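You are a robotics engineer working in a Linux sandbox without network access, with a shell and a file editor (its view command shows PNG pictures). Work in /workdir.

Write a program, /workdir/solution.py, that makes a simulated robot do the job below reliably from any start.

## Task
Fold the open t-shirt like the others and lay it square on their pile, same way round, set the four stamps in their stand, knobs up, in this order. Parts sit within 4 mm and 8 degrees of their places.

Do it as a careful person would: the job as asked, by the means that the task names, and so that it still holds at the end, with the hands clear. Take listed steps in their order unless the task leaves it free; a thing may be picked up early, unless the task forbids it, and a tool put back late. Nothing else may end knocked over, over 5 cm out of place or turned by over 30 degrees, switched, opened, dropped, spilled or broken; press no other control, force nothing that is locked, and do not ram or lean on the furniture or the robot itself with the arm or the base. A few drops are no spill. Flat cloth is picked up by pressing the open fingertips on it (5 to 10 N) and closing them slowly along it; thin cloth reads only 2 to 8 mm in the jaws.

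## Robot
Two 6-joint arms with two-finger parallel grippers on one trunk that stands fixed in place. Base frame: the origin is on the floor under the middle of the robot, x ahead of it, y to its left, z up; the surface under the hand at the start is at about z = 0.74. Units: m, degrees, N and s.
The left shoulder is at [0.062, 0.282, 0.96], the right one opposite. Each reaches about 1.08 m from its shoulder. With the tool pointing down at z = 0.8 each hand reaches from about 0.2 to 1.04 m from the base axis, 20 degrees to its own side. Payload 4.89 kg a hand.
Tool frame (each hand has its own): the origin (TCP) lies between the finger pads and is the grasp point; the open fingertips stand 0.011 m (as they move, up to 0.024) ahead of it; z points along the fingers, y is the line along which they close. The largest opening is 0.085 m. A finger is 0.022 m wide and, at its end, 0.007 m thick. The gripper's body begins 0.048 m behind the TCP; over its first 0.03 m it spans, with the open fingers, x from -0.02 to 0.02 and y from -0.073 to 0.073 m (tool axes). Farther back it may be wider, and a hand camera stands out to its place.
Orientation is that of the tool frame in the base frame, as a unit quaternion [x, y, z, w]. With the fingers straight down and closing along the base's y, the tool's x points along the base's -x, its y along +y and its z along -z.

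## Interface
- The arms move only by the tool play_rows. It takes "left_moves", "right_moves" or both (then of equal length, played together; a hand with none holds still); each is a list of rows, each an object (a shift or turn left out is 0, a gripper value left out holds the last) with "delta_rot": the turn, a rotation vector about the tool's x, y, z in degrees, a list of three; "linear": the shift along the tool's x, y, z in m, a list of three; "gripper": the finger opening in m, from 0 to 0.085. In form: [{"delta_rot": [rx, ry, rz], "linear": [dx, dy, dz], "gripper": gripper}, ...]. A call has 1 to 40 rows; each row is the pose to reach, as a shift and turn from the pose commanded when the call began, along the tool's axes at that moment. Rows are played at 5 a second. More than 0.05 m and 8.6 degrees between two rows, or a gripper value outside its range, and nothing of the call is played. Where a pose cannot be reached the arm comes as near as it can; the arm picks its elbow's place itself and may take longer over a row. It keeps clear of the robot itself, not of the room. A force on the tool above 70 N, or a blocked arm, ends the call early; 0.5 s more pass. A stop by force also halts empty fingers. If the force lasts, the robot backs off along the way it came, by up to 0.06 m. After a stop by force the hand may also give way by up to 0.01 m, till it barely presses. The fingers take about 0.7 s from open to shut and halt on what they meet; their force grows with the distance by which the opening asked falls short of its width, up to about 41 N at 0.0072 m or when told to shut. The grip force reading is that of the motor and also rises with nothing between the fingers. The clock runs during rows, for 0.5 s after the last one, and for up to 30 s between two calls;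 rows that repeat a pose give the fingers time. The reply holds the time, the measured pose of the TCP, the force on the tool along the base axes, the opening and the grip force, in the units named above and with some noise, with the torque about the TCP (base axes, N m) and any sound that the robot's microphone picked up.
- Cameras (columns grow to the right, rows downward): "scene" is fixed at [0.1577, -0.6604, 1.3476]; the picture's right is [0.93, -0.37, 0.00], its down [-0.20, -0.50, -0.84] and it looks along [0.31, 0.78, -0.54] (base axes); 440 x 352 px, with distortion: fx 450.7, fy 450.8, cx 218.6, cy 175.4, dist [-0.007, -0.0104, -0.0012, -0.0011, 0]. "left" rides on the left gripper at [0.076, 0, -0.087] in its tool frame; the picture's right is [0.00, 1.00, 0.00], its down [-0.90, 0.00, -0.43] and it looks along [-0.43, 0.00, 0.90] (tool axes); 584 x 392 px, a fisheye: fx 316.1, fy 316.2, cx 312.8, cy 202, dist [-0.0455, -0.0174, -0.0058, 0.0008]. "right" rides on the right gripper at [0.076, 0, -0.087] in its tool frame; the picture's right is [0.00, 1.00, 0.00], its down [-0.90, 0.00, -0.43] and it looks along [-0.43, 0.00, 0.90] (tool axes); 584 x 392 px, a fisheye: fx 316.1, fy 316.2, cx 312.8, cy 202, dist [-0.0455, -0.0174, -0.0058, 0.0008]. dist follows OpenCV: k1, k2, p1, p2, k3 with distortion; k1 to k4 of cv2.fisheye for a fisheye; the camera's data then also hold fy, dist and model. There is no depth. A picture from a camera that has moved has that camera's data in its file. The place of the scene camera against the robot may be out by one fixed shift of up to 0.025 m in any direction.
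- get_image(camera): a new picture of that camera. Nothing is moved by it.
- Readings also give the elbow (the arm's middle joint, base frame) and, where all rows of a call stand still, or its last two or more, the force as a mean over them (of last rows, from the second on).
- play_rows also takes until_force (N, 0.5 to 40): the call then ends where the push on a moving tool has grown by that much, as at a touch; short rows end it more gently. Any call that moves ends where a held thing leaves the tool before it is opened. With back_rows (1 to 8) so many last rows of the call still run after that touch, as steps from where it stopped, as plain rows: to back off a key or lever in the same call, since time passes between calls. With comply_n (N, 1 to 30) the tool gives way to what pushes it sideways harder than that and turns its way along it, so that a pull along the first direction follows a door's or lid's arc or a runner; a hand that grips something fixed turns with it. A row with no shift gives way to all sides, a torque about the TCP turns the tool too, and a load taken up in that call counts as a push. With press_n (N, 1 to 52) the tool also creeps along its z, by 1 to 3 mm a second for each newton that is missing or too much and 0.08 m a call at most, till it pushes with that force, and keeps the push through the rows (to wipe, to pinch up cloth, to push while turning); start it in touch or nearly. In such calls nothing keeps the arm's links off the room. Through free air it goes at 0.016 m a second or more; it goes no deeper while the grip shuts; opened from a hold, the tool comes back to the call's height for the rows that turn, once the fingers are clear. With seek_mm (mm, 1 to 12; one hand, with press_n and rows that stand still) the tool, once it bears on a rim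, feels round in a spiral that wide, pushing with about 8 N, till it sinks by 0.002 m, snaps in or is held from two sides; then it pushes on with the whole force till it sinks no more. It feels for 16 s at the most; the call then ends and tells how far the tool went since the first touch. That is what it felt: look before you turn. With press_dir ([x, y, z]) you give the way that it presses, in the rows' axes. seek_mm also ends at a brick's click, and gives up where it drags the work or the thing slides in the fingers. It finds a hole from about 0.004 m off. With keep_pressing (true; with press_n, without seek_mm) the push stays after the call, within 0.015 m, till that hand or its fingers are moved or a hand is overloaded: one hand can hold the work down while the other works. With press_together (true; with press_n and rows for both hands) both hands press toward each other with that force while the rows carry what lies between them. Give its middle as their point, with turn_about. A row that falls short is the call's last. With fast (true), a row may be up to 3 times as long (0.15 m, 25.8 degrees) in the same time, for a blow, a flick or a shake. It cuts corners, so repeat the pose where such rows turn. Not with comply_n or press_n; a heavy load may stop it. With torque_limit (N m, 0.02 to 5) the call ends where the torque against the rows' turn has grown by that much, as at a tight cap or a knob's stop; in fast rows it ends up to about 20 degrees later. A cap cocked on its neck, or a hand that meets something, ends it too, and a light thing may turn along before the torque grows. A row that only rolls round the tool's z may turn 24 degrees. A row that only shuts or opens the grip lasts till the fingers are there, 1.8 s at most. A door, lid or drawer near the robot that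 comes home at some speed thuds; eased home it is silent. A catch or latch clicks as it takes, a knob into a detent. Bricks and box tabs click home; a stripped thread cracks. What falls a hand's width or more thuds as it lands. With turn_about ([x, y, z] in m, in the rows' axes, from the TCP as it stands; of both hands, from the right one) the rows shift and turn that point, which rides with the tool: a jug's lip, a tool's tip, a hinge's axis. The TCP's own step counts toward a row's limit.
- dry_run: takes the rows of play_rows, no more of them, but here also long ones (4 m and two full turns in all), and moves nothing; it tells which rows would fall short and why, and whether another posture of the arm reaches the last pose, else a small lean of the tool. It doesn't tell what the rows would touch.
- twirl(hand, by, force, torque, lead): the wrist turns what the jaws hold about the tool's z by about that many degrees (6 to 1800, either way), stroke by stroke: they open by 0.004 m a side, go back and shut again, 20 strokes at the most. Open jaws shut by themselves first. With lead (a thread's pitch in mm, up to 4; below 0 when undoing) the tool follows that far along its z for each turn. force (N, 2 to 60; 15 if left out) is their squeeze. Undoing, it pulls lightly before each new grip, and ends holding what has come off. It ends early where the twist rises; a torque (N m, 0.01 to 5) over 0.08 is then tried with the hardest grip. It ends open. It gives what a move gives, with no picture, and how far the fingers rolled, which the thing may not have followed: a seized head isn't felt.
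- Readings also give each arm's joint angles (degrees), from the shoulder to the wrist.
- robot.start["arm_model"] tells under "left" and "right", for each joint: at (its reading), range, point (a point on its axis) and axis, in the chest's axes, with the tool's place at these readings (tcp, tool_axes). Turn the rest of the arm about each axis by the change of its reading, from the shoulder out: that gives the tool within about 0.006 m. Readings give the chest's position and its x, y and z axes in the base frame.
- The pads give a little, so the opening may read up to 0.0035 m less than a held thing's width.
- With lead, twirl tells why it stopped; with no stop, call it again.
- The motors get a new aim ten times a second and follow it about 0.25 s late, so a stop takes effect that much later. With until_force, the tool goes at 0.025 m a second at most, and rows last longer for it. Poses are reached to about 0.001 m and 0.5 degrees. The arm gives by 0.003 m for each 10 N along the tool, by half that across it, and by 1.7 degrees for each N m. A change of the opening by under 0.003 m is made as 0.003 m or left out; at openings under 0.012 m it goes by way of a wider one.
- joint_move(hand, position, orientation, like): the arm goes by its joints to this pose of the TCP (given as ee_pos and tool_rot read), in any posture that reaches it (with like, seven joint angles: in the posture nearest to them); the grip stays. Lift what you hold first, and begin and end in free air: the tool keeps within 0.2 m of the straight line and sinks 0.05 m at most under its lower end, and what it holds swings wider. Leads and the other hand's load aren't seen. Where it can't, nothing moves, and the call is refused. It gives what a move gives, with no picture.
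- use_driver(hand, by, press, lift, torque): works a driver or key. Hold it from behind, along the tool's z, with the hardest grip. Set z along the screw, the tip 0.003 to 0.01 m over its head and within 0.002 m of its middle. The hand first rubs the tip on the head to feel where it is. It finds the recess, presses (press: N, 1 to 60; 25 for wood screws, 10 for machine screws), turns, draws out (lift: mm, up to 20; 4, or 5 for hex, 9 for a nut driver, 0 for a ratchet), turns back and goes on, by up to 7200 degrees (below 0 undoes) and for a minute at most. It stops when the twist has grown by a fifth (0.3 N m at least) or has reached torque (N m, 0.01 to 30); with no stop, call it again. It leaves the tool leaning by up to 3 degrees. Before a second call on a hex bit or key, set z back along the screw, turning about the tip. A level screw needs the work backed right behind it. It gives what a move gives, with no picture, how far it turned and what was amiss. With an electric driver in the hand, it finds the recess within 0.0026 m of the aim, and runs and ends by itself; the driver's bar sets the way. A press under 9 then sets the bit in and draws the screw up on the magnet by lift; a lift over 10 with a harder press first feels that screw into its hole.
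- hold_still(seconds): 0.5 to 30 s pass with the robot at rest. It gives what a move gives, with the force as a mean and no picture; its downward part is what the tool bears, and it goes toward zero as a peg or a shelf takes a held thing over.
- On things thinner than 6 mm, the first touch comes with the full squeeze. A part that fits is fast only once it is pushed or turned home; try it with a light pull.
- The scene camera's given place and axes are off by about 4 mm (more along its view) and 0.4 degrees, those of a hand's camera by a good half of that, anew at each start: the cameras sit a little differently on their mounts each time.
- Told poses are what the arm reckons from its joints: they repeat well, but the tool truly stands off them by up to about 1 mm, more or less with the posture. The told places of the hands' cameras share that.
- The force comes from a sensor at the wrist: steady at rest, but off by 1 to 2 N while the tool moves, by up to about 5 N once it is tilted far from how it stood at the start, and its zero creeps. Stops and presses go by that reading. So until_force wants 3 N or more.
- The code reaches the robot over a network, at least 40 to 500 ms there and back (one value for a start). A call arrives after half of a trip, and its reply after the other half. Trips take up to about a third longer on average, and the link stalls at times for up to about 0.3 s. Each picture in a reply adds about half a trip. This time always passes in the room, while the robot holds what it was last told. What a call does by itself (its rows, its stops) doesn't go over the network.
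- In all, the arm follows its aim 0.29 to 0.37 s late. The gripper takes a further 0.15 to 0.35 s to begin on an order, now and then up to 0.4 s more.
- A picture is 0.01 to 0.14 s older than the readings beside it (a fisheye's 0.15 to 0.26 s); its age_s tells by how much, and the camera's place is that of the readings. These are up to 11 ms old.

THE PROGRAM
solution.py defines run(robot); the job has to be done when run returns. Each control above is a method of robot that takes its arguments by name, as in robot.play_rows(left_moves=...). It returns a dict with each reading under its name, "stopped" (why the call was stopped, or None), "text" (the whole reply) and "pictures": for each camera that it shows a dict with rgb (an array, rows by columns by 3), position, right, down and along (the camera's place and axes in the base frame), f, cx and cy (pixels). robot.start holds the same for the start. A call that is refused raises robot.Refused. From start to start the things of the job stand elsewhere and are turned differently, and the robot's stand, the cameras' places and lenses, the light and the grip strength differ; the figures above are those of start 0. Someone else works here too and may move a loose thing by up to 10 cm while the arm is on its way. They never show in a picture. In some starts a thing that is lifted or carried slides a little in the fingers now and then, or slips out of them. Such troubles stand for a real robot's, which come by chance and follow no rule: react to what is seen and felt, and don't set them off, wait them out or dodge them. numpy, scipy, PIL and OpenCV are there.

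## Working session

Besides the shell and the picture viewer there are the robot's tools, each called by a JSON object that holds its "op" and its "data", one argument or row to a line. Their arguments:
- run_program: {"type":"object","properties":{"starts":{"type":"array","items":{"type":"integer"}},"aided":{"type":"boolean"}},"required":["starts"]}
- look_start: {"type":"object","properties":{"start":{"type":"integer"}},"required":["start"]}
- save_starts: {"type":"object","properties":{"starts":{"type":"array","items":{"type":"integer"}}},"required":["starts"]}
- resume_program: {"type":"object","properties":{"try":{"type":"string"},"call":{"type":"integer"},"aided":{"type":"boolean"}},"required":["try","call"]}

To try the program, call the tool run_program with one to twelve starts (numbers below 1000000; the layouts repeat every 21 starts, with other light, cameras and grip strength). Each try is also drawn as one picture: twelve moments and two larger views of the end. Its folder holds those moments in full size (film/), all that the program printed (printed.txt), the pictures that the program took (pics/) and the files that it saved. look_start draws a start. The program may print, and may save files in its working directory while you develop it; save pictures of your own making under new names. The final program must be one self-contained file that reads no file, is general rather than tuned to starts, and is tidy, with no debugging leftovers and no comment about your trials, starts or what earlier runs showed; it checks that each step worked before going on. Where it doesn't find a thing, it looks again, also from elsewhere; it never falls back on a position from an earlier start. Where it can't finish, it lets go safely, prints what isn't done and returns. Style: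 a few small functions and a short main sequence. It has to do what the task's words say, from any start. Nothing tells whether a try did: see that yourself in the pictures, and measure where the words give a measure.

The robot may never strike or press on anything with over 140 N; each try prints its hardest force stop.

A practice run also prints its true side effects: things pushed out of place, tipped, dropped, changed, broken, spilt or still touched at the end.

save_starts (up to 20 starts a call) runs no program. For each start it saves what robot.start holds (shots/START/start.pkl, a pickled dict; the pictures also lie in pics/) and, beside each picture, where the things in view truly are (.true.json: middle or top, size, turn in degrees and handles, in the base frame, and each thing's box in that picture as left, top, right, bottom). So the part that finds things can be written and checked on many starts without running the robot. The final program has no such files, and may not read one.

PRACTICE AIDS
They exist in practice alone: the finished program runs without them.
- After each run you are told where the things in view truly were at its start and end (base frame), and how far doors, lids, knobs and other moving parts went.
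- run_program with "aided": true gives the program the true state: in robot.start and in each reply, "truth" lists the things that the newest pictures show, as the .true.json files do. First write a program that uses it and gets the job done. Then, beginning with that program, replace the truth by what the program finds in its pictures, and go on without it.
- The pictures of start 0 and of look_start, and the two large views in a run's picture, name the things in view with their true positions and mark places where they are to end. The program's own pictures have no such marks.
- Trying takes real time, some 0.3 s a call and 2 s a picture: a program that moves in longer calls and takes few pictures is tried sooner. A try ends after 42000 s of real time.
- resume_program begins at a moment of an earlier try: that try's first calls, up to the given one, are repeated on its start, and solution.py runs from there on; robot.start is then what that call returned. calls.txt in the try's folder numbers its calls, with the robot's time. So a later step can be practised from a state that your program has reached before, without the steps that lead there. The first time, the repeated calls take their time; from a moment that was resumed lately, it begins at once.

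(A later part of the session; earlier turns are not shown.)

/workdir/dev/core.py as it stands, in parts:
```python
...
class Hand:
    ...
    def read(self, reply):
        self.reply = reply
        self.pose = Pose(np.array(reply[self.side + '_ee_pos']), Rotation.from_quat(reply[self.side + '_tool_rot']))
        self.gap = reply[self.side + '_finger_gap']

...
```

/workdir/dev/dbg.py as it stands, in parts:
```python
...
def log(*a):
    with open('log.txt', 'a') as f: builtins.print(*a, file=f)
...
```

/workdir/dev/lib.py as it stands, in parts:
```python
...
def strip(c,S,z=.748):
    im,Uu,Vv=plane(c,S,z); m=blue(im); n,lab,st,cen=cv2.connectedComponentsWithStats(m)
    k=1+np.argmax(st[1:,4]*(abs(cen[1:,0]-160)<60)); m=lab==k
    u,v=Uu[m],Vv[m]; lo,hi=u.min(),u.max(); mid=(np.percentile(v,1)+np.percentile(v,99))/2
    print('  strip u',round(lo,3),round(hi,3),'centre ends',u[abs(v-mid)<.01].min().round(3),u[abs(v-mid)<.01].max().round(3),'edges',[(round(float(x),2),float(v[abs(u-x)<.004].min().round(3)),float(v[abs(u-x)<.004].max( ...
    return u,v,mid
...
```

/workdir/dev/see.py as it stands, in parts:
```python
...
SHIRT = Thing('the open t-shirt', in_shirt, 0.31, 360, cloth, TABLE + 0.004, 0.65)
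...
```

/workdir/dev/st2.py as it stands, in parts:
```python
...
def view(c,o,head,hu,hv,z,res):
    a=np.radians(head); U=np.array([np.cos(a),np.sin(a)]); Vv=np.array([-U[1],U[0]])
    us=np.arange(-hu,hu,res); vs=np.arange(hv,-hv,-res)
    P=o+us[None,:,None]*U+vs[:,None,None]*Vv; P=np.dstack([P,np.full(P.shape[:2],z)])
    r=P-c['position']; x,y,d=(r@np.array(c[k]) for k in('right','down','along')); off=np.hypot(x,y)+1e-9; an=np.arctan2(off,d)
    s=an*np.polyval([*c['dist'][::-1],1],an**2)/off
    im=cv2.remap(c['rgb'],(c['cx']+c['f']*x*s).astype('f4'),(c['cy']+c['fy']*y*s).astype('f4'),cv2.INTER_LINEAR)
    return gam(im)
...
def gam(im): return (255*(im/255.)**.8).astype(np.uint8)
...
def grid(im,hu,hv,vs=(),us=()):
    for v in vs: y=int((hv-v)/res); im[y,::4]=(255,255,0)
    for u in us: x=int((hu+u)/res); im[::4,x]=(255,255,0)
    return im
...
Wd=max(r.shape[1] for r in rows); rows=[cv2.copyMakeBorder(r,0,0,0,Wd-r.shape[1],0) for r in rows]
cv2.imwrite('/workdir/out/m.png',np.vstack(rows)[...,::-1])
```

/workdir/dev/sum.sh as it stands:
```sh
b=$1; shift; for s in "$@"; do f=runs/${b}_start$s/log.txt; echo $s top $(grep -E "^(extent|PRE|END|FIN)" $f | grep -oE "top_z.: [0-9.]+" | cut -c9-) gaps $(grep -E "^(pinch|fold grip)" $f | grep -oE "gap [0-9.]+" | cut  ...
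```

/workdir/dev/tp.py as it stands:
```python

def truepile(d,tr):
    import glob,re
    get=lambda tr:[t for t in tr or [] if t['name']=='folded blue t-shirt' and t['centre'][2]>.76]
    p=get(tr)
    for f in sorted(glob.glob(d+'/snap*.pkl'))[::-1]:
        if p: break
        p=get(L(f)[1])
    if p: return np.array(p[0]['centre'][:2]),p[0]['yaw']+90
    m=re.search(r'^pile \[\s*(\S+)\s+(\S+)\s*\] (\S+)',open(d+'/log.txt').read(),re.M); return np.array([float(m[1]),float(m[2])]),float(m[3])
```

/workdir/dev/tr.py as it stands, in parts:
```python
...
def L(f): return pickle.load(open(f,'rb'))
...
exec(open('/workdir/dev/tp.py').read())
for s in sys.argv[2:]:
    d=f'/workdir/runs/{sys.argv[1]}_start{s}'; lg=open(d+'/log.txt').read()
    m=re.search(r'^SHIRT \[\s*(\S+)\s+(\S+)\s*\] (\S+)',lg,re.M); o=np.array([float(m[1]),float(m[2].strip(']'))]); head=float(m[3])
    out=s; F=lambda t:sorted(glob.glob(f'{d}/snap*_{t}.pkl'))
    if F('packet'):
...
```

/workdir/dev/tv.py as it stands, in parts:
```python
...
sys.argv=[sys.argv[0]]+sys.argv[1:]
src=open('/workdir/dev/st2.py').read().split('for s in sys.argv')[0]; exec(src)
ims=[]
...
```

{"op": "run_program", "data": {
  "starts": [42,57,58,60,46,54,52,55,49,47,59,61],
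  "aided": true
}}

```text
start 42: the program ran to its end; ended at 489 s after 427 calls; force stops 0; side effects: none; picture: runs/026_start42/film.png
truly, at the start (base frame, m): blue t-shirt middle [0.506, -0.25, 0.742], its own corners (two of the hem, then the upper outer ends) [[0.283, -0.428, 0.742], [0.266, -0.096, 0.742], [0.608, 0.008, 0.743], [0.634, -0.496, 0.743]], the middle of its top edge [0.709, -0.239, 0.742], 100% lying open; round stamp middle [0.33, 0.109, 0.763], turned 72.0 degrees; round stamp middle [0.319, 0.242, 0.763], turned 2.0 degrees; round stamp middle [0.407, -0.052, 0.763], turned -17.0 degrees; round stamp middle [0.457, 0.216, 0.763], turned 17.0 degrees; stamp stand middle [0.565, 0.15, 0.749], turned -90.0 degrees; napkin middle [0.88, -0.26, 0.741], its own corners [[1.044, -0.128, 0.741], [0.748, -0.097, 0.742], [0.722, -0.392, 0.741], [1.008, -0.422, 0.741]], 99% lying open; kit case middle [0.855, 0.11, 0.757], turned 90.0 degrees
truly, at the end (base frame, m): blue t-shirt middle [0.45, -0.599, 0.791], its own corners (two of the hem, then the upper outer ends) [[0.429, -0.531, 0.79], [0.405, -0.604, 0.785], [0.458, -0.586, 0.787], [0.473, -0.646, 0.783]], the middle of its top edge [0.563, -0.61, 0.783], 29% lying open; round stamp middle [0.562, 0.177, 0.769], turned 98.0 degrees; round stamp middle [0.562, 0.233, 0.769], turned 17.0 degrees; round stamp middle [0.563, 0.065, 0.769], turned 2.0 degrees; round stamp middle [0.563, 0.121, 0.769], turned 14.0 degrees; folded blue t-shirt middle [0.465, -0.621, 0.771], turned -98.0 degrees; folded blue t-shirt middle [0.464, -0.624, 0.75], turned -100.0 degrees; hexagonal resist block middle [0.75, -0.545, 0.758], turned 107.0 degrees

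start 57: the program ran to its end; ended at 399 s after 310 calls; force stops 0; side effects: none; picture: runs/026_start57/film.png
truly, at the start (base frame, m): blue t-shirt middle [0.506, -0.25, 0.742], its own corners (two of the hem, then the upper outer ends) [[0.283, -0.428, 0.742], [0.266, -0.096, 0.742], [0.608, 0.008, 0.743], [0.634, -0.496, 0.743]], the middle of its top edge [0.709, -0.239, 0.742], 100% lying open; round stamp middle [0.313, 0.146, 0.763], turned -69.0 degrees; round stamp middle [0.37, -0.056, 0.763], turned -96.0 degrees; round stamp middle [0.464, 0.097, 0.763], turned -91.0 degrees; round stamp middle [0.392, 0.231, 0.763], turned -26.0 degrees; stamp stand middle [0.565, 0.15, 0.749], turned -90.0 degrees; kit case middle [0.855, 0.11, 0.757], turned 90.0 degrees
truly, at the end (base frame, m): blue t-shirt middle [0.429, -0.65, 0.794], its own corners (two of the hem, then the upper outer ends) [[0.374, -0.626, 0.791], [0.403, -0.695, 0.783], [0.437, -0.629, 0.798], [0.468, -0.67, 0.783]], the middle of its top edge [0.52, -0.59, 0.787], 29% lying open; round stamp middle [0.566, 0.233, 0.769], turned -42.0 degrees; round stamp middle [0.565, 0.121, 0.769], turned -73.0 degrees; round stamp middle [0.566, 0.066, 0.769], turned -87.0 degrees; round stamp middle [0.566, 0.178, 0.769], turned -21.0 degrees; folded blue t-shirt middle [0.446, -0.641, 0.771], turned -60.0 degrees; folded blue t-shirt middle [0.442, -0.643, 0.75], turned -63.0 degrees; hexagonal resist block middle [0.75, -0.545, 0.758], turned 107.0 degrees

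start 58: the program ran to its end; ended at 373 s after 300 calls; force stops 0; side effects: none; picture: runs/026_start58/film.png
truly, at the start (base frame, m): blue t-shirt middle [0.506, -0.25, 0.742], its own corners (two of the hem, then the upper outer ends) [[0.283, -0.428, 0.742], [0.266, -0.096, 0.742], [0.608, 0.008, 0.743], [0.634, -0.496, 0.743]], the middle of its top edge [0.709, -0.239, 0.742], 100% lying open; round stamp middle [0.378, 0.078, 0.763], turned 64.0 degrees; round stamp middle [0.417, -0.041, 0.763], turned -125.0 degrees; round stamp middle [0.303, 0.134, 0.763], turned 171.0 degrees; round stamp middle [0.469, 0.26, 0.763], turned 121.0 degrees; stamp stand middle [0.565, 0.15, 0.749], turned -90.0 degrees; kit case middle [0.855, 0.11, 0.757], turned 90.0 degrees; napkin middle [0.88, -0.26, 0.741], its own corners [[1.044, -0.128, 0.741], [0.748, -0.097, 0.742], [0.722, -0.392, 0.741], [1.008, -0.422, 0.741]], 99% lying open
truly, at the end (base frame, m): blue t-shirt middle [0.497, -0.677, 0.794], its own corners (two of the hem, then the upper outer ends) [[0.437, -0.653, 0.791], [0.457, -0.714, 0.792], [0.49, -0.638, 0.797], [0.561, -0.727, 0.783]], the middle of its top edge [0.588, -0.61, 0.784], 26% lying open; round stamp middle [0.565, 0.065, 0.769], turned 76.0 degrees; round stamp middle [0.564, 0.122, 0.769], turned -103.0 degrees; round stamp middle [0.566, 0.234, 0.769], turned -159.0 degrees; round stamp middle [0.565, 0.177, 0.769], turned 117.0 degrees; folded blue t-shirt middle [0.51, -0.657, 0.771], turned -58.0 degrees; folded blue t-shirt middle [0.505, -0.659, 0.75], turned -61.0 degrees; hexagonal resist block middle [0.75, -0.545, 0.758], turned 107.0 degrees

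start 60: the program ran to its end; ended at 447 s after 587 calls; force stops 0; side effects: none; picture: runs/026_start60/film.png
truly, at the start (base frame, m): blue t-shirt middle [0.806, -0.25, 0.742], its own corners (two of the hem, then the upper outer ends) [[0.583, -0.428, 0.742], [0.566, -0.096, 0.742], [0.908, 0.008, 0.743], [0.934, -0.496, 0.743]], the middle of its top edge [1.009, -0.239, 0.742], 100% lying open; round stamp middle [0.771, 0.147, 0.763], turned -76.0 degrees; round stamp middle [0.657, 0.232, 0.763], turned -23.0 degrees; round stamp middle [0.722, 0.048, 0.763], turned -4.0 degrees; round stamp middle [0.6, 0.093, 0.763], turned -89.0 degrees; stamp stand middle [0.865, 0.15, 0.749], turned -90.0 degrees
truly, at the end (base frame, m): blue t-shirt middle [0.825, -0.651, 0.794], its own corners (two of the hem, then the upper outer ends) [[0.771, -0.63, 0.792], [0.773, -0.676, 0.786], [0.828, -0.596, 0.789], [0.871, -0.688, 0.783]], the middle of its top edge [0.934, -0.613, 0.783], 26% lying open; round stamp middle [0.863, 0.066, 0.769], turned -84.0 degrees; round stamp middle [0.863, 0.178, 0.769], turned -23.0 degrees; round stamp middle [0.863, 0.122, 0.769], turned 5.0 degrees; round stamp middle [0.863, 0.236, 0.769], turned -81.0 degrees

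start 46: the program ran to its end; ended at 357 s after 329 calls; force stops 0; side effects: none; picture: runs/026_start46/film.png
truly, at the start (base frame, m): blue t-shirt middle [0.744, 0.1, 0.742], its own corners (two of the hem, then the upper outer ends) [[0.966, 0.278, 0.742], [0.984, -0.054, 0.742], [0.642, -0.158, 0.743], [0.616, 0.346, 0.743]], the middle of its top edge [0.541, 0.089, 0.742], 100% lying open; round stamp middle [0.825, -0.194, 0.763], turned -135.0 degrees; round stamp middle [0.903, -0.417, 0.763], turned 20.0 degrees; round stamp middle [0.921, -0.295, 0.763], turned 89.0 degrees; round stamp middle [0.758, -0.325, 0.763], turned 95.0 degrees; kit case middle [0.395, -0.26, 0.757], turned -90.0 degrees; stamp stand middle [0.685, -0.3, 0.749], turned 90.0 degrees; napkin middle [0.37, 0.11, 0.741], its own corners [[0.206, -0.023, 0.741], [0.502, -0.053, 0.742], [0.528, 0.242, 0.741], [0.242, 0.272, 0.741]], 99% lying open; hexagonal resist block middle [0.5, 0.395, 0.758], turned -73.0 degrees; blue indigo pot middle [0.425, 0.395, 0.766], turned -90.0 degrees; triangular resist block middle [0.356, 0.397, 0.758], turned -73.0 degrees; square resist block middle [0.462, 0.475, 0.758], turned -73.0 degrees
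truly, at the end (base frame, m): blue t-shirt middle [0.783, 0.497, 0.793], its own corners (two of the hem, then the upper outer ends) [[0.825, 0.452, 0.791], [0.828, 0.53, 0.783], [0.762, 0.491, 0.787], [0.74, 0.535, 0.783]], the middle of its top edge [0.691, 0.472, 0.783], 29% lying open; round stamp middle [0.683, -0.27, 0.769], turned -139.0 degrees; round stamp middle [0.684, -0.215, 0.769], turned 39.0 degrees; round stamp middle [0.685, -0.382, 0.769], turned 84.0 degrees; round stamp middle [0.684, -0.327, 0.769], turned 96.0 degrees; red madder pot middle [0.387, 0.475, 0.766], turned -90.0 degrees; square resist block middle [0.462, 0.475, 0.758], turned -73.0 degrees; purple logwood pot middle [0.312, 0.475, 0.766], turned -90.0 degrees; blue indigo pot middle [0.425, 0.395, 0.766], turned -90.0 degrees; hexagonal resist block middle [0.5, 0.395, 0.758], turned -73.0 degrees; triangular resist block middle [0.356, 0.397, 0.758], turned -73.0 degrees; yellow weld pot middle [0.275, 0.395, 0.766], turned -90.0 degrees; kit case middle [0.395, -0.26, 0.757], turned -90.0 degrees; folded blue t-shirt middle [0.771, 0.498, 0.771], turned 106.0 degrees; folded blue t-shirt middle [0.772, 0.49, 0.75], turned 104.0 degrees

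start 54: the program ran to its end; ended at 406 s after 314 calls; force stops 0; side effects: none; picture: runs/026_start54/film.png
truly, at the start (base frame, m): blue t-shirt middle [0.744, 0.1, 0.742], its own corners (two of the hem, then the upper outer ends) [[0.966, 0.278, 0.742], [0.984, -0.054, 0.742], [0.642, -0.158, 0.743], [0.616, 0.346, 0.743]], the middle of its top edge [0.541, 0.089, 0.742], 100% lying open; round stamp middle [0.898, -0.223, 0.763], turned -108.0 degrees; round stamp middle [0.89, -0.414, 0.763], turned -129.0 degrees; round stamp middle [0.798, -0.305, 0.763], turned 95.0 degrees; round stamp middle [0.908, -0.316, 0.763], turned -147.0 degrees; stamp stand middle [0.685, -0.3, 0.749], turned 90.0 degrees; kit case middle [0.395, -0.26, 0.757], turned -90.0 degrees; napkin middle [0.37, 0.11, 0.741], its own corners [[0.206, -0.023, 0.741], [0.502, -0.053, 0.742], [0.528, 0.242, 0.741], [0.242, 0.272, 0.741]], 99% lying open; hexagonal resist block middle [0.5, 0.395, 0.758], turned -73.0 degrees; blue indigo pot middle [0.425, 0.395, 0.766], turned -90.0 degrees; triangular resist block middle [0.356, 0.397, 0.758], turned -73.0 degrees
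truly, at the end (base frame, m): blue t-shirt middle [0.817, 0.503, 0.794], its own corners (two of the hem, then the upper outer ends) [[0.842, 0.444, 0.796], [0.863, 0.515, 0.788], [0.802, 0.485, 0.791], [0.785, 0.543, 0.782]], the middle of its top edge [0.711, 0.51, 0.783], 27% lying open; round stamp middle [0.685, -0.329, 0.769], turned -112.0 degrees; round stamp middle [0.686, -0.218, 0.769], turned -115.0 degrees; round stamp middle [0.686, -0.273, 0.769], turned 98.0 degrees; round stamp middle [0.685, -0.386, 0.769], turned -150.0 degrees; red madder pot middle [0.387, 0.475, 0.766], turned -90.0 degrees; square resist block middle [0.462, 0.475, 0.758], turned -73.0 degrees; purple logwood pot middle [0.312, 0.475, 0.766], turned -90.0 degrees; blue indigo pot middle [0.425, 0.395, 0.766], turned -90.0 degrees; hexagonal resist block middle [0.5, 0.395, 0.758], turned -73.0 degrees; triangular resist block middle [0.356, 0.397, 0.758], turned -73.0 degrees; yellow weld pot middle [0.275, 0.395, 0.766], turned -90.0 degrees; kit case middle [0.395, -0.26, 0.757], turned -90.0 degrees

start 52: the program ran to its end; ended at 398 s after 338 calls; force stops 0; side effects: none; picture: runs/026_start52/film.png
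truly, at the start (base frame, m): blue t-shirt middle [0.744, 0.15, 0.742], its own corners (two of the hem, then the upper outer ends) [[0.966, 0.328, 0.742], [0.984, -0.004, 0.742], [0.642, -0.108, 0.743], [0.616, 0.396, 0.743]], the middle of its top edge [0.541, 0.139, 0.742], 100% lying open; round stamp middle [0.923, -0.159, 0.763], turned -152.0 degrees; round stamp middle [0.882, -0.236, 0.763], turned -1.0 degrees; round stamp middle [0.799, -0.254, 0.763], turned 110.0 degrees; round stamp middle [0.907, -0.369, 0.763], turned 155.0 degrees; kit case middle [0.395, -0.21, 0.757], turned -90.0 degrees; stamp stand middle [0.685, -0.25, 0.749], turned 90.0 degrees; hexagonal resist block middle [0.5, 0.445, 0.758], turned -73.0 degrees; blue indigo pot middle [0.425, 0.445, 0.766], turned -90.0 degrees; napkin middle [0.37, 0.16, 0.741], its own corners [[0.206, 0.027, 0.741], [0.502, -0.003, 0.742], [0.528, 0.292, 0.741], [0.242, 0.322, 0.741]], 99% lying open
truly, at the end (base frame, m): blue t-shirt middle [0.8, 0.57, 0.792], its own corners (two of the hem, then the upper outer ends) [[0.817, 0.512, 0.79], [0.858, 0.61, 0.788], [0.787, 0.563, 0.787], [0.791, 0.625, 0.783]], the middle of its top edge [0.696, 0.597, 0.784], 29% lying open; round stamp middle [0.686, -0.22, 0.769], turned -151.0 degrees; round stamp middle [0.686, -0.332, 0.769], turned -6.0 degrees; round stamp middle [0.686, -0.276, 0.769], turned 110.0 degrees; round stamp middle [0.687, -0.164, 0.769], turned 174.0 degrees; red madder pot middle [0.387, 0.525, 0.766], turned -90.0 degrees; square resist block middle [0.462, 0.525, 0.758], turned -73.0 degrees; blue indigo pot middle [0.425, 0.445, 0.766], turned -90.0 degrees; purple logwood pot middle [0.312, 0.525, 0.766], turned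 -90.0 degrees; hexagonal resist block middle [0.5, 0.445, 0.758], turned -73.0 degrees; triangular resist block middle [0.356, 0.447, 0.758], turned -73.0 degrees; yellow weld pot middle [0.275, 0.445, 0.766], turned -90.0 degrees; folded blue t-shirt middle [0.784, 0.588, 0.771], turned 74.0 degrees; kit case middle [0.395, -0.21, 0.757], turned -90.0 degrees

start 55: the program ran to its end; ended at 372 s after 296 calls; force stops 0; side effects: none; picture: runs/026_start55/film.png
truly, at the start (base frame, m): blue t-shirt middle [0.744, 0.15, 0.742], its own corners (two of the hem, then the upper outer ends) [[0.966, 0.328, 0.742], [0.984, -0.004, 0.742], [0.642, -0.108, 0.743], [0.616, 0.396, 0.743]], the middle of its top edge [0.541, 0.139, 0.742], 100% lying open; round stamp middle [0.939, -0.249, 0.763], turned 4.0 degrees; round stamp middle [0.769, -0.235, 0.763], turned -69.0 degrees; round stamp middle [0.865, -0.181, 0.763], turned -38.0 degrees; round stamp middle [0.864, -0.294, 0.763], turned -116.0 degrees; stamp stand middle [0.685, -0.25, 0.749], turned 90.0 degrees; kit case middle [0.395, -0.21, 0.757], turned -90.0 degrees; napkin middle [0.37, 0.16, 0.741], its own corners [[0.206, 0.027, 0.741], [0.502, -0.003, 0.742], [0.528, 0.292, 0.741], [0.242, 0.322, 0.741]], 99% lying open; hexagonal resist block middle [0.5, 0.445, 0.758], turned -73.0 degrees
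truly, at the end (base frame, m): blue t-shirt middle [0.726, 0.551, 0.782], its own corners (two of the hem, then the upper outer ends) [[0.747, 0.45, 0.744], [0.75, 0.638, 0.783], [0.721, 0.575, 0.782], [0.725, 0.357, 0.76]], the middle of its top edge [0.675, 0.539, 0.783], 33% lying open; round stamp middle [0.686, -0.335, 0.769], turned 1.0 degrees; round stamp middle [0.685, -0.167, 0.769], turned -61.0 degrees; round stamp middle [0.686, -0.279, 0.769], turned -42.0 degrees; round stamp middle [0.686, -0.223, 0.769], turned -107.0 degrees; red madder pot middle [0.387, 0.525, 0.766], turned -90.0 degrees; square resist block middle [0.462, 0.525, 0.758], turned -73.0 degrees; blue indigo pot middle [0.425, 0.445, 0.766], turned -90.0 degrees; purple logwood pot middle [0.312, 0.525, 0.766], turned -90.0 degrees; hexagonal resist block middle [0.5, 0.445, 0.758], turned -73.0 degrees; triangular resist block middle [0.356, 0.447, 0.758], turned -73.0 degrees; yellow weld pot middle [0.275, 0.445, 0.766], turned -90.0 degrees; folded blue t-shirt middle [0.707, 0.592, 0.771], turned 105.0 degrees; folded blue t-shirt middle [0.708, 0.583, 0.75], turned 102.0 degrees; kit case middle [0.395, -0.21, 0.757], turned -90.0 degrees

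start 49: the program ran to its end; ended at 370 s after 352 calls; force stops 0; side effects: none; picture: runs/026_start49/film.png
truly, at the start (base frame, m): blue t-shirt middle [0.744, 0.2, 0.742], its own corners (two of the hem, then the upper outer ends) [[0.966, 0.378, 0.742], [0.984, 0.046, 0.742], [0.642, -0.058, 0.743], [0.616, 0.446, 0.743]], the middle of its top edge [0.541, 0.189, 0.742], 100% lying open; round stamp middle [0.879, 0.003, 0.763], turned 155.0 degrees; round stamp middle [0.867, -0.178, 0.763], turned 124.0 degrees; round stamp middle [0.769, -0.037, 0.763], turned 165.0 degrees; round stamp middle [0.911, -0.27, 0.763], turned 143.0 degrees; stamp stand middle [0.685, -0.2, 0.749], turned 90.0 degrees; folded blue t-shirt middle [0.809, 0.585, 0.771], turned 113.0 degrees; hexagonal resist block middle [0.5, 0.495, 0.758], turned -73.0 degrees; kit case middle [0.395, -0.16, 0.757], turned -90.0 degrees; folded blue t-shirt middle [0.812, 0.583, 0.75], turned 110.0 degrees; blue indigo pot middle [0.425, 0.495, 0.766], turned -90.0 degrees
truly, at the end (base frame, m): blue t-shirt middle [0.819, 0.594, 0.794], its own corners (two of the hem, then the upper outer ends) [[0.873, 0.557, 0.794], [0.854, 0.624, 0.792], [0.814, 0.569, 0.797], [0.765, 0.663, 0.784]], the middle of its top edge [0.722, 0.543, 0.783], 26% lying open; round stamp middle [0.686, -0.118, 0.769], turned 153.0 degrees; round stamp middle [0.686, -0.286, 0.769], turned 120.0 degrees; round stamp middle [0.686, -0.23, 0.769], turned 153.0 degrees; round stamp middle [0.686, -0.174, 0.769], turned 154.0 degrees; blue indigo pot middle [0.425, 0.495, 0.766], turned -90.0 degrees; red madder pot middle [0.387, 0.575, 0.766], turned -90.0 degrees; square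 resist block middle [0.462, 0.575, 0.758], turned -73.0 degrees; hexagonal resist block middle [0.5, 0.495, 0.758], turned -73.0 degrees; triangular resist block middle [0.356, 0.497, 0.758], turned -73.0 degrees; purple logwood pot middle [0.312, 0.575, 0.766], turned -90.0 degrees; yellow weld pot middle [0.275, 0.495, 0.766], turned -90.0 degrees

start 47: the program ran to its end; ended at 425 s after 323 calls; force stops 0; side effects: none; picture: runs/026_start47/film.png
truly, at the start (base frame, m): blue t-shirt middle [0.744, 0.2, 0.742], its own corners (two of the hem, then the upper outer ends) [[0.966, 0.378, 0.742], [0.984, 0.046, 0.742], [0.642, -0.058, 0.743], [0.616, 0.446, 0.743]], the middle of its top edge [0.541, 0.189, 0.742], 100% lying open; round stamp middle [0.837, -0.062, 0.763], turned 48.0 degrees; round stamp middle [0.89, -0.214, 0.763], turned 178.0 degrees; round stamp middle [0.901, -0.299, 0.763], turned -14.0 degrees; round stamp middle [0.958, -0.092, 0.763], turned -167.0 degrees; stamp stand middle [0.685, -0.2, 0.749], turned 90.0 degrees; kit case middle [0.395, -0.16, 0.757], turned -90.0 degrees; napkin middle [0.37, 0.21, 0.741], its own corners [[0.206, 0.077, 0.741], [0.502, 0.047, 0.742], [0.528, 0.342, 0.741], [0.242, 0.372, 0.741]], 99% lying open; hexagonal resist block middle [0.5, 0.495, 0.758], turned -73.0 degrees; blue indigo pot middle [0.425, 0.495, 0.766], turned -90.0 degrees
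truly, at the end (base frame, m): blue t-shirt middle [0.785, 0.593, 0.794], its own corners (two of the hem, then the upper outer ends) [[0.794, 0.534, 0.794], [0.831, 0.582, 0.783], [0.753, 0.582, 0.798], [0.78, 0.677, 0.783]], the middle of its top edge [0.678, 0.614, 0.791], 27% lying open; round stamp middle [0.685, -0.228, 0.769], turned 40.0 degrees; round stamp middle [0.685, -0.284, 0.769], turned 177.0 degrees; round stamp middle [0.685, -0.117, 0.769], turned 3.0 degrees; round stamp middle [0.685, -0.172, 0.769], turned -165.0 degrees; blue indigo pot middle [0.425, 0.495, 0.766], turned -90.0 degrees; red madder pot middle [0.387, 0.575, 0.766], turned -90.0 degrees; square resist block middle [0.462, 0.575, 0.758], turned -73.0 degrees; hexagonal resist block middle [0.5, 0.495, 0.758], turned -73.0 degrees; triangular resist block middle [0.356, 0.497, 0.758], turned -73.0 degrees; purple logwood pot middle [0.312, 0.575, 0.766], turned -90.0 degrees; folded blue t-shirt middle [0.773, 0.59, 0.771], turned 75.0 degrees; folded blue t-shirt middle [0.775, 0.587, 0.75], turned 72.0 degrees

start 59: the program ran to its end; ended at 338 s after 366 calls; force stops 0; side effects: none; picture: runs/026_start59/film.png
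truly, at the start (base frame, m): blue t-shirt middle [0.744, 0.25, 0.742], its own corners (two of the hem, then the upper outer ends) [[0.966, 0.428, 0.742], [0.984, 0.096, 0.742], [0.642, -0.008, 0.743], [0.616, 0.496, 0.743]], the middle of its top edge [0.541, 0.239, 0.742], 100% lying open; round stamp middle [0.871, -0.106, 0.763], turned 81.0 degrees; round stamp middle [0.946, -0.071, 0.763], turned -66.0 degrees; round stamp middle [0.923, -0.187, 0.763], turned -144.0 degrees; round stamp middle [0.842, -0.003, 0.763], turned 104.0 degrees; stamp stand middle [0.685, -0.15, 0.749], turned 90.0 degrees; napkin middle [0.37, 0.26, 0.741], its own corners [[0.206, 0.127, 0.741], [0.502, 0.097, 0.742], [0.528, 0.392, 0.741], [0.242, 0.422, 0.741]], 99% lying open; hexagonal resist block middle [0.5, 0.545, 0.758], turned -73.0 degrees; blue indigo pot middle [0.425, 0.545, 0.766], turned -90.0 degrees
truly, at the end (base frame, m): blue t-shirt middle [0.79, 0.644, 0.792], its own corners (two of the hem, then the upper outer ends) [[0.804, 0.59, 0.79], [0.848, 0.654, 0.784], [0.776, 0.636, 0.787], [0.771, 0.693, 0.783]], the middle of its top edge [0.679, 0.667, 0.785], 29% lying open; round stamp middle [0.684, -0.234, 0.769], turned 75.0 degrees; round stamp middle [0.684, -0.122, 0.769], turned -59.0 degrees; round stamp middle [0.685, -0.066, 0.769], turned -129.0 degrees; round stamp middle [0.684, -0.177, 0.769], turned 97.0 degrees; blue indigo pot middle [0.425, 0.545, 0.766], turned -90.0 degrees; hexagonal resist block middle [0.5, 0.545, 0.758], turned -73.0 degrees; red madder pot middle [0.387, 0.625, 0.766], turned -90.0 degrees; square resist block middle [0.462, 0.625, 0.758], turned -73.0 degrees; triangular resist block middle [0.356, 0.547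, 0.758], turned -73.0 degrees; purple logwood pot middle [0.312, 0.625, 0.766], turned -90.0 degrees; napkin middle [0.37, 0.26, 0.741], its own corners [[0.206, 0.127, 0.741], [0.502, 0.097, 0.742], [0.528, 0.392, 0.741], [0.242, 0.422, 0.741]], 99% lying open; folded blue t-shirt middle [0.776, 0.65, 0.771], turned 77.0 degrees

start 61: the program ran to its end; ended at 467 s after 379 calls; force stops 0; side effects: none; picture: runs/026_start61/film.png
truly, at the start (base frame, m): blue t-shirt middle [0.744, 0.25, 0.742], its own corners (two of the hem, then the upper outer ends) [[0.966, 0.428, 0.742], [0.984, 0.096, 0.742], [0.642, -0.008, 0.743], [0.616, 0.496, 0.743]], the middle of its top edge [0.541, 0.239, 0.742], 100% lying open; round stamp middle [0.796, 0.05, 0.763], turned -78.0 degrees; round stamp middle [0.791, -0.028, 0.763], turned -12.0 degrees; round stamp middle [0.933, -0.142, 0.763], turned -70.0 degrees; round stamp middle [0.774, -0.209, 0.763], turned -104.0 degrees; kit case middle [0.395, -0.11, 0.757], turned -90.0 degrees; stamp stand middle [0.685, -0.15, 0.749], turned 90.0 degrees; napkin middle [0.37, 0.26, 0.741], its own corners [[0.206, 0.127, 0.741], [0.502, 0.097, 0.742], [0.528, 0.392, 0.741], [0.242, 0.422, 0.741]], 99% lying open; hexagonal resist block middle [0.5, 0.545, 0.758], turned -73.0 degrees; blue indigo pot middle [0.425, 0.545, 0.766], turned -90.0 degrees
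truly, at the end (base frame, m): blue t-shirt middle [0.777, 0.671, 0.793], its own corners (two of the hem, then the upper outer ends) [[0.8, 0.615, 0.796], [0.819, 0.688, 0.787], [0.757, 0.656, 0.791], [0.77, 0.719, 0.783]], the middle of its top edge [0.67, 0.705, 0.783], 29% lying open; round stamp middle [0.684, -0.066, 0.769], turned -81.0 degrees; round stamp middle [0.684, -0.234, 0.769], turned -24.0 degrees; round stamp middle [0.684, -0.122, 0.769], turned -61.0 degrees; round stamp middle [0.684, -0.177, 0.769], turned -98.0 degrees; blue indigo pot middle [0.425, 0.545, 0.766], turned -90.0 degrees; hexagonal resist block middle [0.5, 0.545, 0.758], turned -73.0 degrees; red madder pot middle [0.387, 0.625, 0.766], turned -90.0 degrees; square resist block middle [0.462, 0.625, 0.758], turned -73.0 degrees; purple logwood pot middle [0.312, 0.625, 0.766], turned -90.0 degrees; napkin middle [0.37, 0.26, 0.741], its own corners [[0.206, 0.127, 0.741], [0.502, 0.097, 0.742], [0.528, 0.392, 0.741], [0.242, 0.422, 0.741]], 99% lying open; folded blue t-shirt middle [0.76, 0.676, 0.771], turned 70.0 degrees
```

```bash
cd /workdir; cat > dev/st3.py <<'EOF'
# st3.py batch starts... : packet | pre | end | fin | side, two runs a row
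import sys,glob
exec(open('/workdir/dev/st2.py').read().split('for s in sys.argv')[0])
tags=os.environ.get('TAGS','packet,pre,fin,sidefin').split(','); per=int(os.environ.get('PER',2)); tiles=[]
for s in sys.argv[2:]:
    d=f'/workdir/runs/{sys.argv[1]}_start{s}'; lg=open(d+'/log.txt').read()
    m=re.search(r'^SHIRT \[\s*(\S+)\s+(\S+)\s*\] (\S+)',lg,re.M)
    o=np.array([float(m[1]),float(m[2].strip(']'))]); head=float(m[3]); a=np.radians(head); U=np.array([np.cos(a),np.sin(a)]); r=[]
    for t in tags:
        k=-1
        if t[-1].isdigit(): t,k=t[:-1],int(t[-1])
        F=sorted(glob.glob(f'{d}/snap*_{t}.pkl'))
        if not F or k>=len(F): r.append(np.zeros((Hh,Hh,3),np.uint8)); continue
        c,tr=L(F[k])
        if t=='packet': im=grid(view(c,o+.1*U,head,.15,.15,.76,res),.15,.15,(-.0945,.0945),(-.1,))
        elif t=='half': im=view(c,o+.1*U,head,.27,.27,.75,res*1.5)
        elif t=='flat': im=view(c,o,head,.3,.3,.75,res*2)
        elif t in('pre','end','fin','mid'):
            po,ph=truepile(d,tr)
            if np.cos(np.radians(ph-head))<0: ph+=180
            im=grid(view(c,po,ph,.15,.15,.797,res),.15,.15,(-.0945,.0945),(-.1145,.1145))
        elif t.startswith('side'): im=gam(c['rgb'][::-1,::-1][40:300,150:410])
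        else: im=gam(c['rgb'][60:392,146:478])
        r.append(cv2.resize(im,(Hh,Hh),interpolation=cv2.INTER_AREA))
    im=np.hstack(r); cv2.putText(im,s,(4,18),0,.6,(255,0,0),2); tiles.append(im)
while len(tiles)%per: tiles.append(tiles[0]*0)
cv2.imwrite('/workdir/out/m.png',np.vstack([np.hstack(tiles[i:i+per]) for i in range(0,len(tiles),per)])[...,::-1])
EOF
S="42 57 58 60 46 54 52 55 49 47 59 61"; RES=.0012 python3 dev/st3.py 026 $S; python3 dev/tr.py 026 $S; bash dev/sum.sh 026 $S
```

```text
42 cuffs (91 -32 22)(110 56 31) neck (203 -2 2) box (-13 -84 18)(198 -83 6)(198 88 4)(-9 100 17) top 54
    END c (-17 19 51) neck (95 24 43) box (83 -77 50)(100 113 46)(-105 118 35)(-109 -80 62) tip (11 -23 43) top 76
57 cuffs (105 -36 21)(110 47 32) neck (200 0 2) box (-15 -87 11)(192 -91 7)(191 97 11)(-12 96 22) top 40
    END c (-19 0 54) neck (89 7 47) box (-111 -96 65)(78 -91 48)(84 96 39)(-111 88 50) tip (4 -36 43) top 74
58 cuffs (100 -48 23)(111 56 34) neck (203 -1 2) box (-13 -82 19)(198 -82 4)(197 87 10)(-11 92 13) top 46
    END c (-21 -10 54) neck (91 -1 44) box (-112 -94 62)(79 -94 46)(101 69 49)(-109 76 61) tip (6 -86 43) top 73
60 cuffs (111 -41 23)(115 55 32) neck (204 -2 2) box (-11 -81 7)(200 -84 4)(198 89 4)(-10 91 11) top 44
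    END c (-13 -9 54) neck (101 -18 43) box (-105 -95 46)(88 -106 42)(90 79 47)(-99 69 64) tip (13 -61 43) top 78
46 cuffs (108 -35 18)(107 33 55) neck (196 -3 2) box (-17 -92 13)(189 -95 3)(186 93 11)(-16 87 15) top 70
    END c (-11 4 53) neck (84 2 43) box (-104 -94 47)(84 -81 49)(106 87 38)(-89 111 41) tip (19 -44 43) top 75
54 cuffs (103 -46 15)(120 24 48) neck (196 -9 2) box (-16 -75 6)(192 -85 10)(192 83 4)(-15 84 24) top 48
    END c (-12 4 54) neck (93 7 43) box (62 -91 42)(108 86 45)(-95 98 63)(-109 -84 56) tip (22 -32 42) top 75
52 cuffs (107 -37 21)(105 53 39) neck (197 -5 2) box (-16 -84 22)(194 -87 2)(190 93 11)(-15 89 9) top 49
    END c (-20 12 52) neck (87 15 44) box (79 -79 46)(94 104 44)(-106 118 41)(-113 -85 62) tip (3 -37 43) top 73
55 cuffs (104 -41 22)(109 25 45) neck (200 -5 2) box (-13 -84 23)(197 -86 3)(191 91 11)(-13 88 9) top 58
    END c (-7 44 42) neck (44 42 43) box (-101 -74 48)(64 -63 51)(53 236 8)(1 217 10) tip (43 231 20) top 74
49 cuffs (105 -48 18)(105 58 39) neck (200 -8 2) box (-15 -77 15)(196 -86 9)(195 83 6)(-13 85 10) top 46
    END c (-12 -4 54) neck (96 4 43) box (-107 -91 53)(85 -87 49)(112 71 37)(-92 89 51) tip (10 -88 44) top 75
47 cuffs (110 -37 21)(112 53 36) neck (192 -11 2) box (-19 -73 6)(187 -90 9)(184 89 5)(-18 83 9) top 48
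    END c (-10 -6 54) neck (97 1 51) box (64 -108 40)(114 70 48)(-92 89 45)(-110 -82 55) tip (15 -85 43) top 75
59 cuffs (107 -18 31)(111 52 29) neck (199 -6 2) box (-16 -86 20)(191 -93 11)(191 92 10)(-12 96 18) top 45
    END c (-14 2 52) neck (98 5 45) box (79 -96 48)(104 94 49)(-99 109 48)(-105 -105 63) tip (14 -40 43) top 73
61 cuffs (103 -48 23)(107 51 32) neck (202 -3 2) box (-14 -86 15)(198 -84 2)(198 87 8)(-10 91 14) top 43
    END c (-17 -1 53) neck (94 3 43) box (82 -97 47)(93 94 43)(-105 100 53)(-106 -101 67) tip (5 -43 43) top 72
42 top 0.83 0.83 0.816 gaps 0036 0039 0036 0065 0075 bad 0
57 top 0.85 0.838 0.814 gaps 004 0036 004 0104 0092 bad 0
58 top 0.84 0.83 0.813 gaps 0038 0035 0035 0091 0084 bad 0
60 top 0.827 0.827 0.818 gaps 0037 0037 0037 0109 004 bad 0
46 top 0.845 0.823 0.815 gaps 0031 0036 0036 0095 0039 bad 0
54 top 0.834 0.825 0.815 gaps 0032 0036 0036 0072 0047 bad 0
52 top 0.838 0.823 0.813 gaps 0036 0036 0036 0083 0089 bad 0
55 top 0.827 0.822 0.814 gaps 0035 0035 0032 0073 0076 bad 0
49 top 0.848 0.841 0.815 gaps 0032 0032 0032 0079 0072 bad 0
47 top 0.833 0.827 0.815 gaps 0032 0041 0041 0084 0084 bad 0
59 top 0.836 0.823 0.813 gaps 0036 0036 0032 0079 0084 bad 0
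61 top 0.837 0.828 0.812 gaps 0036 0032 0032 0081 006 bad 0
```

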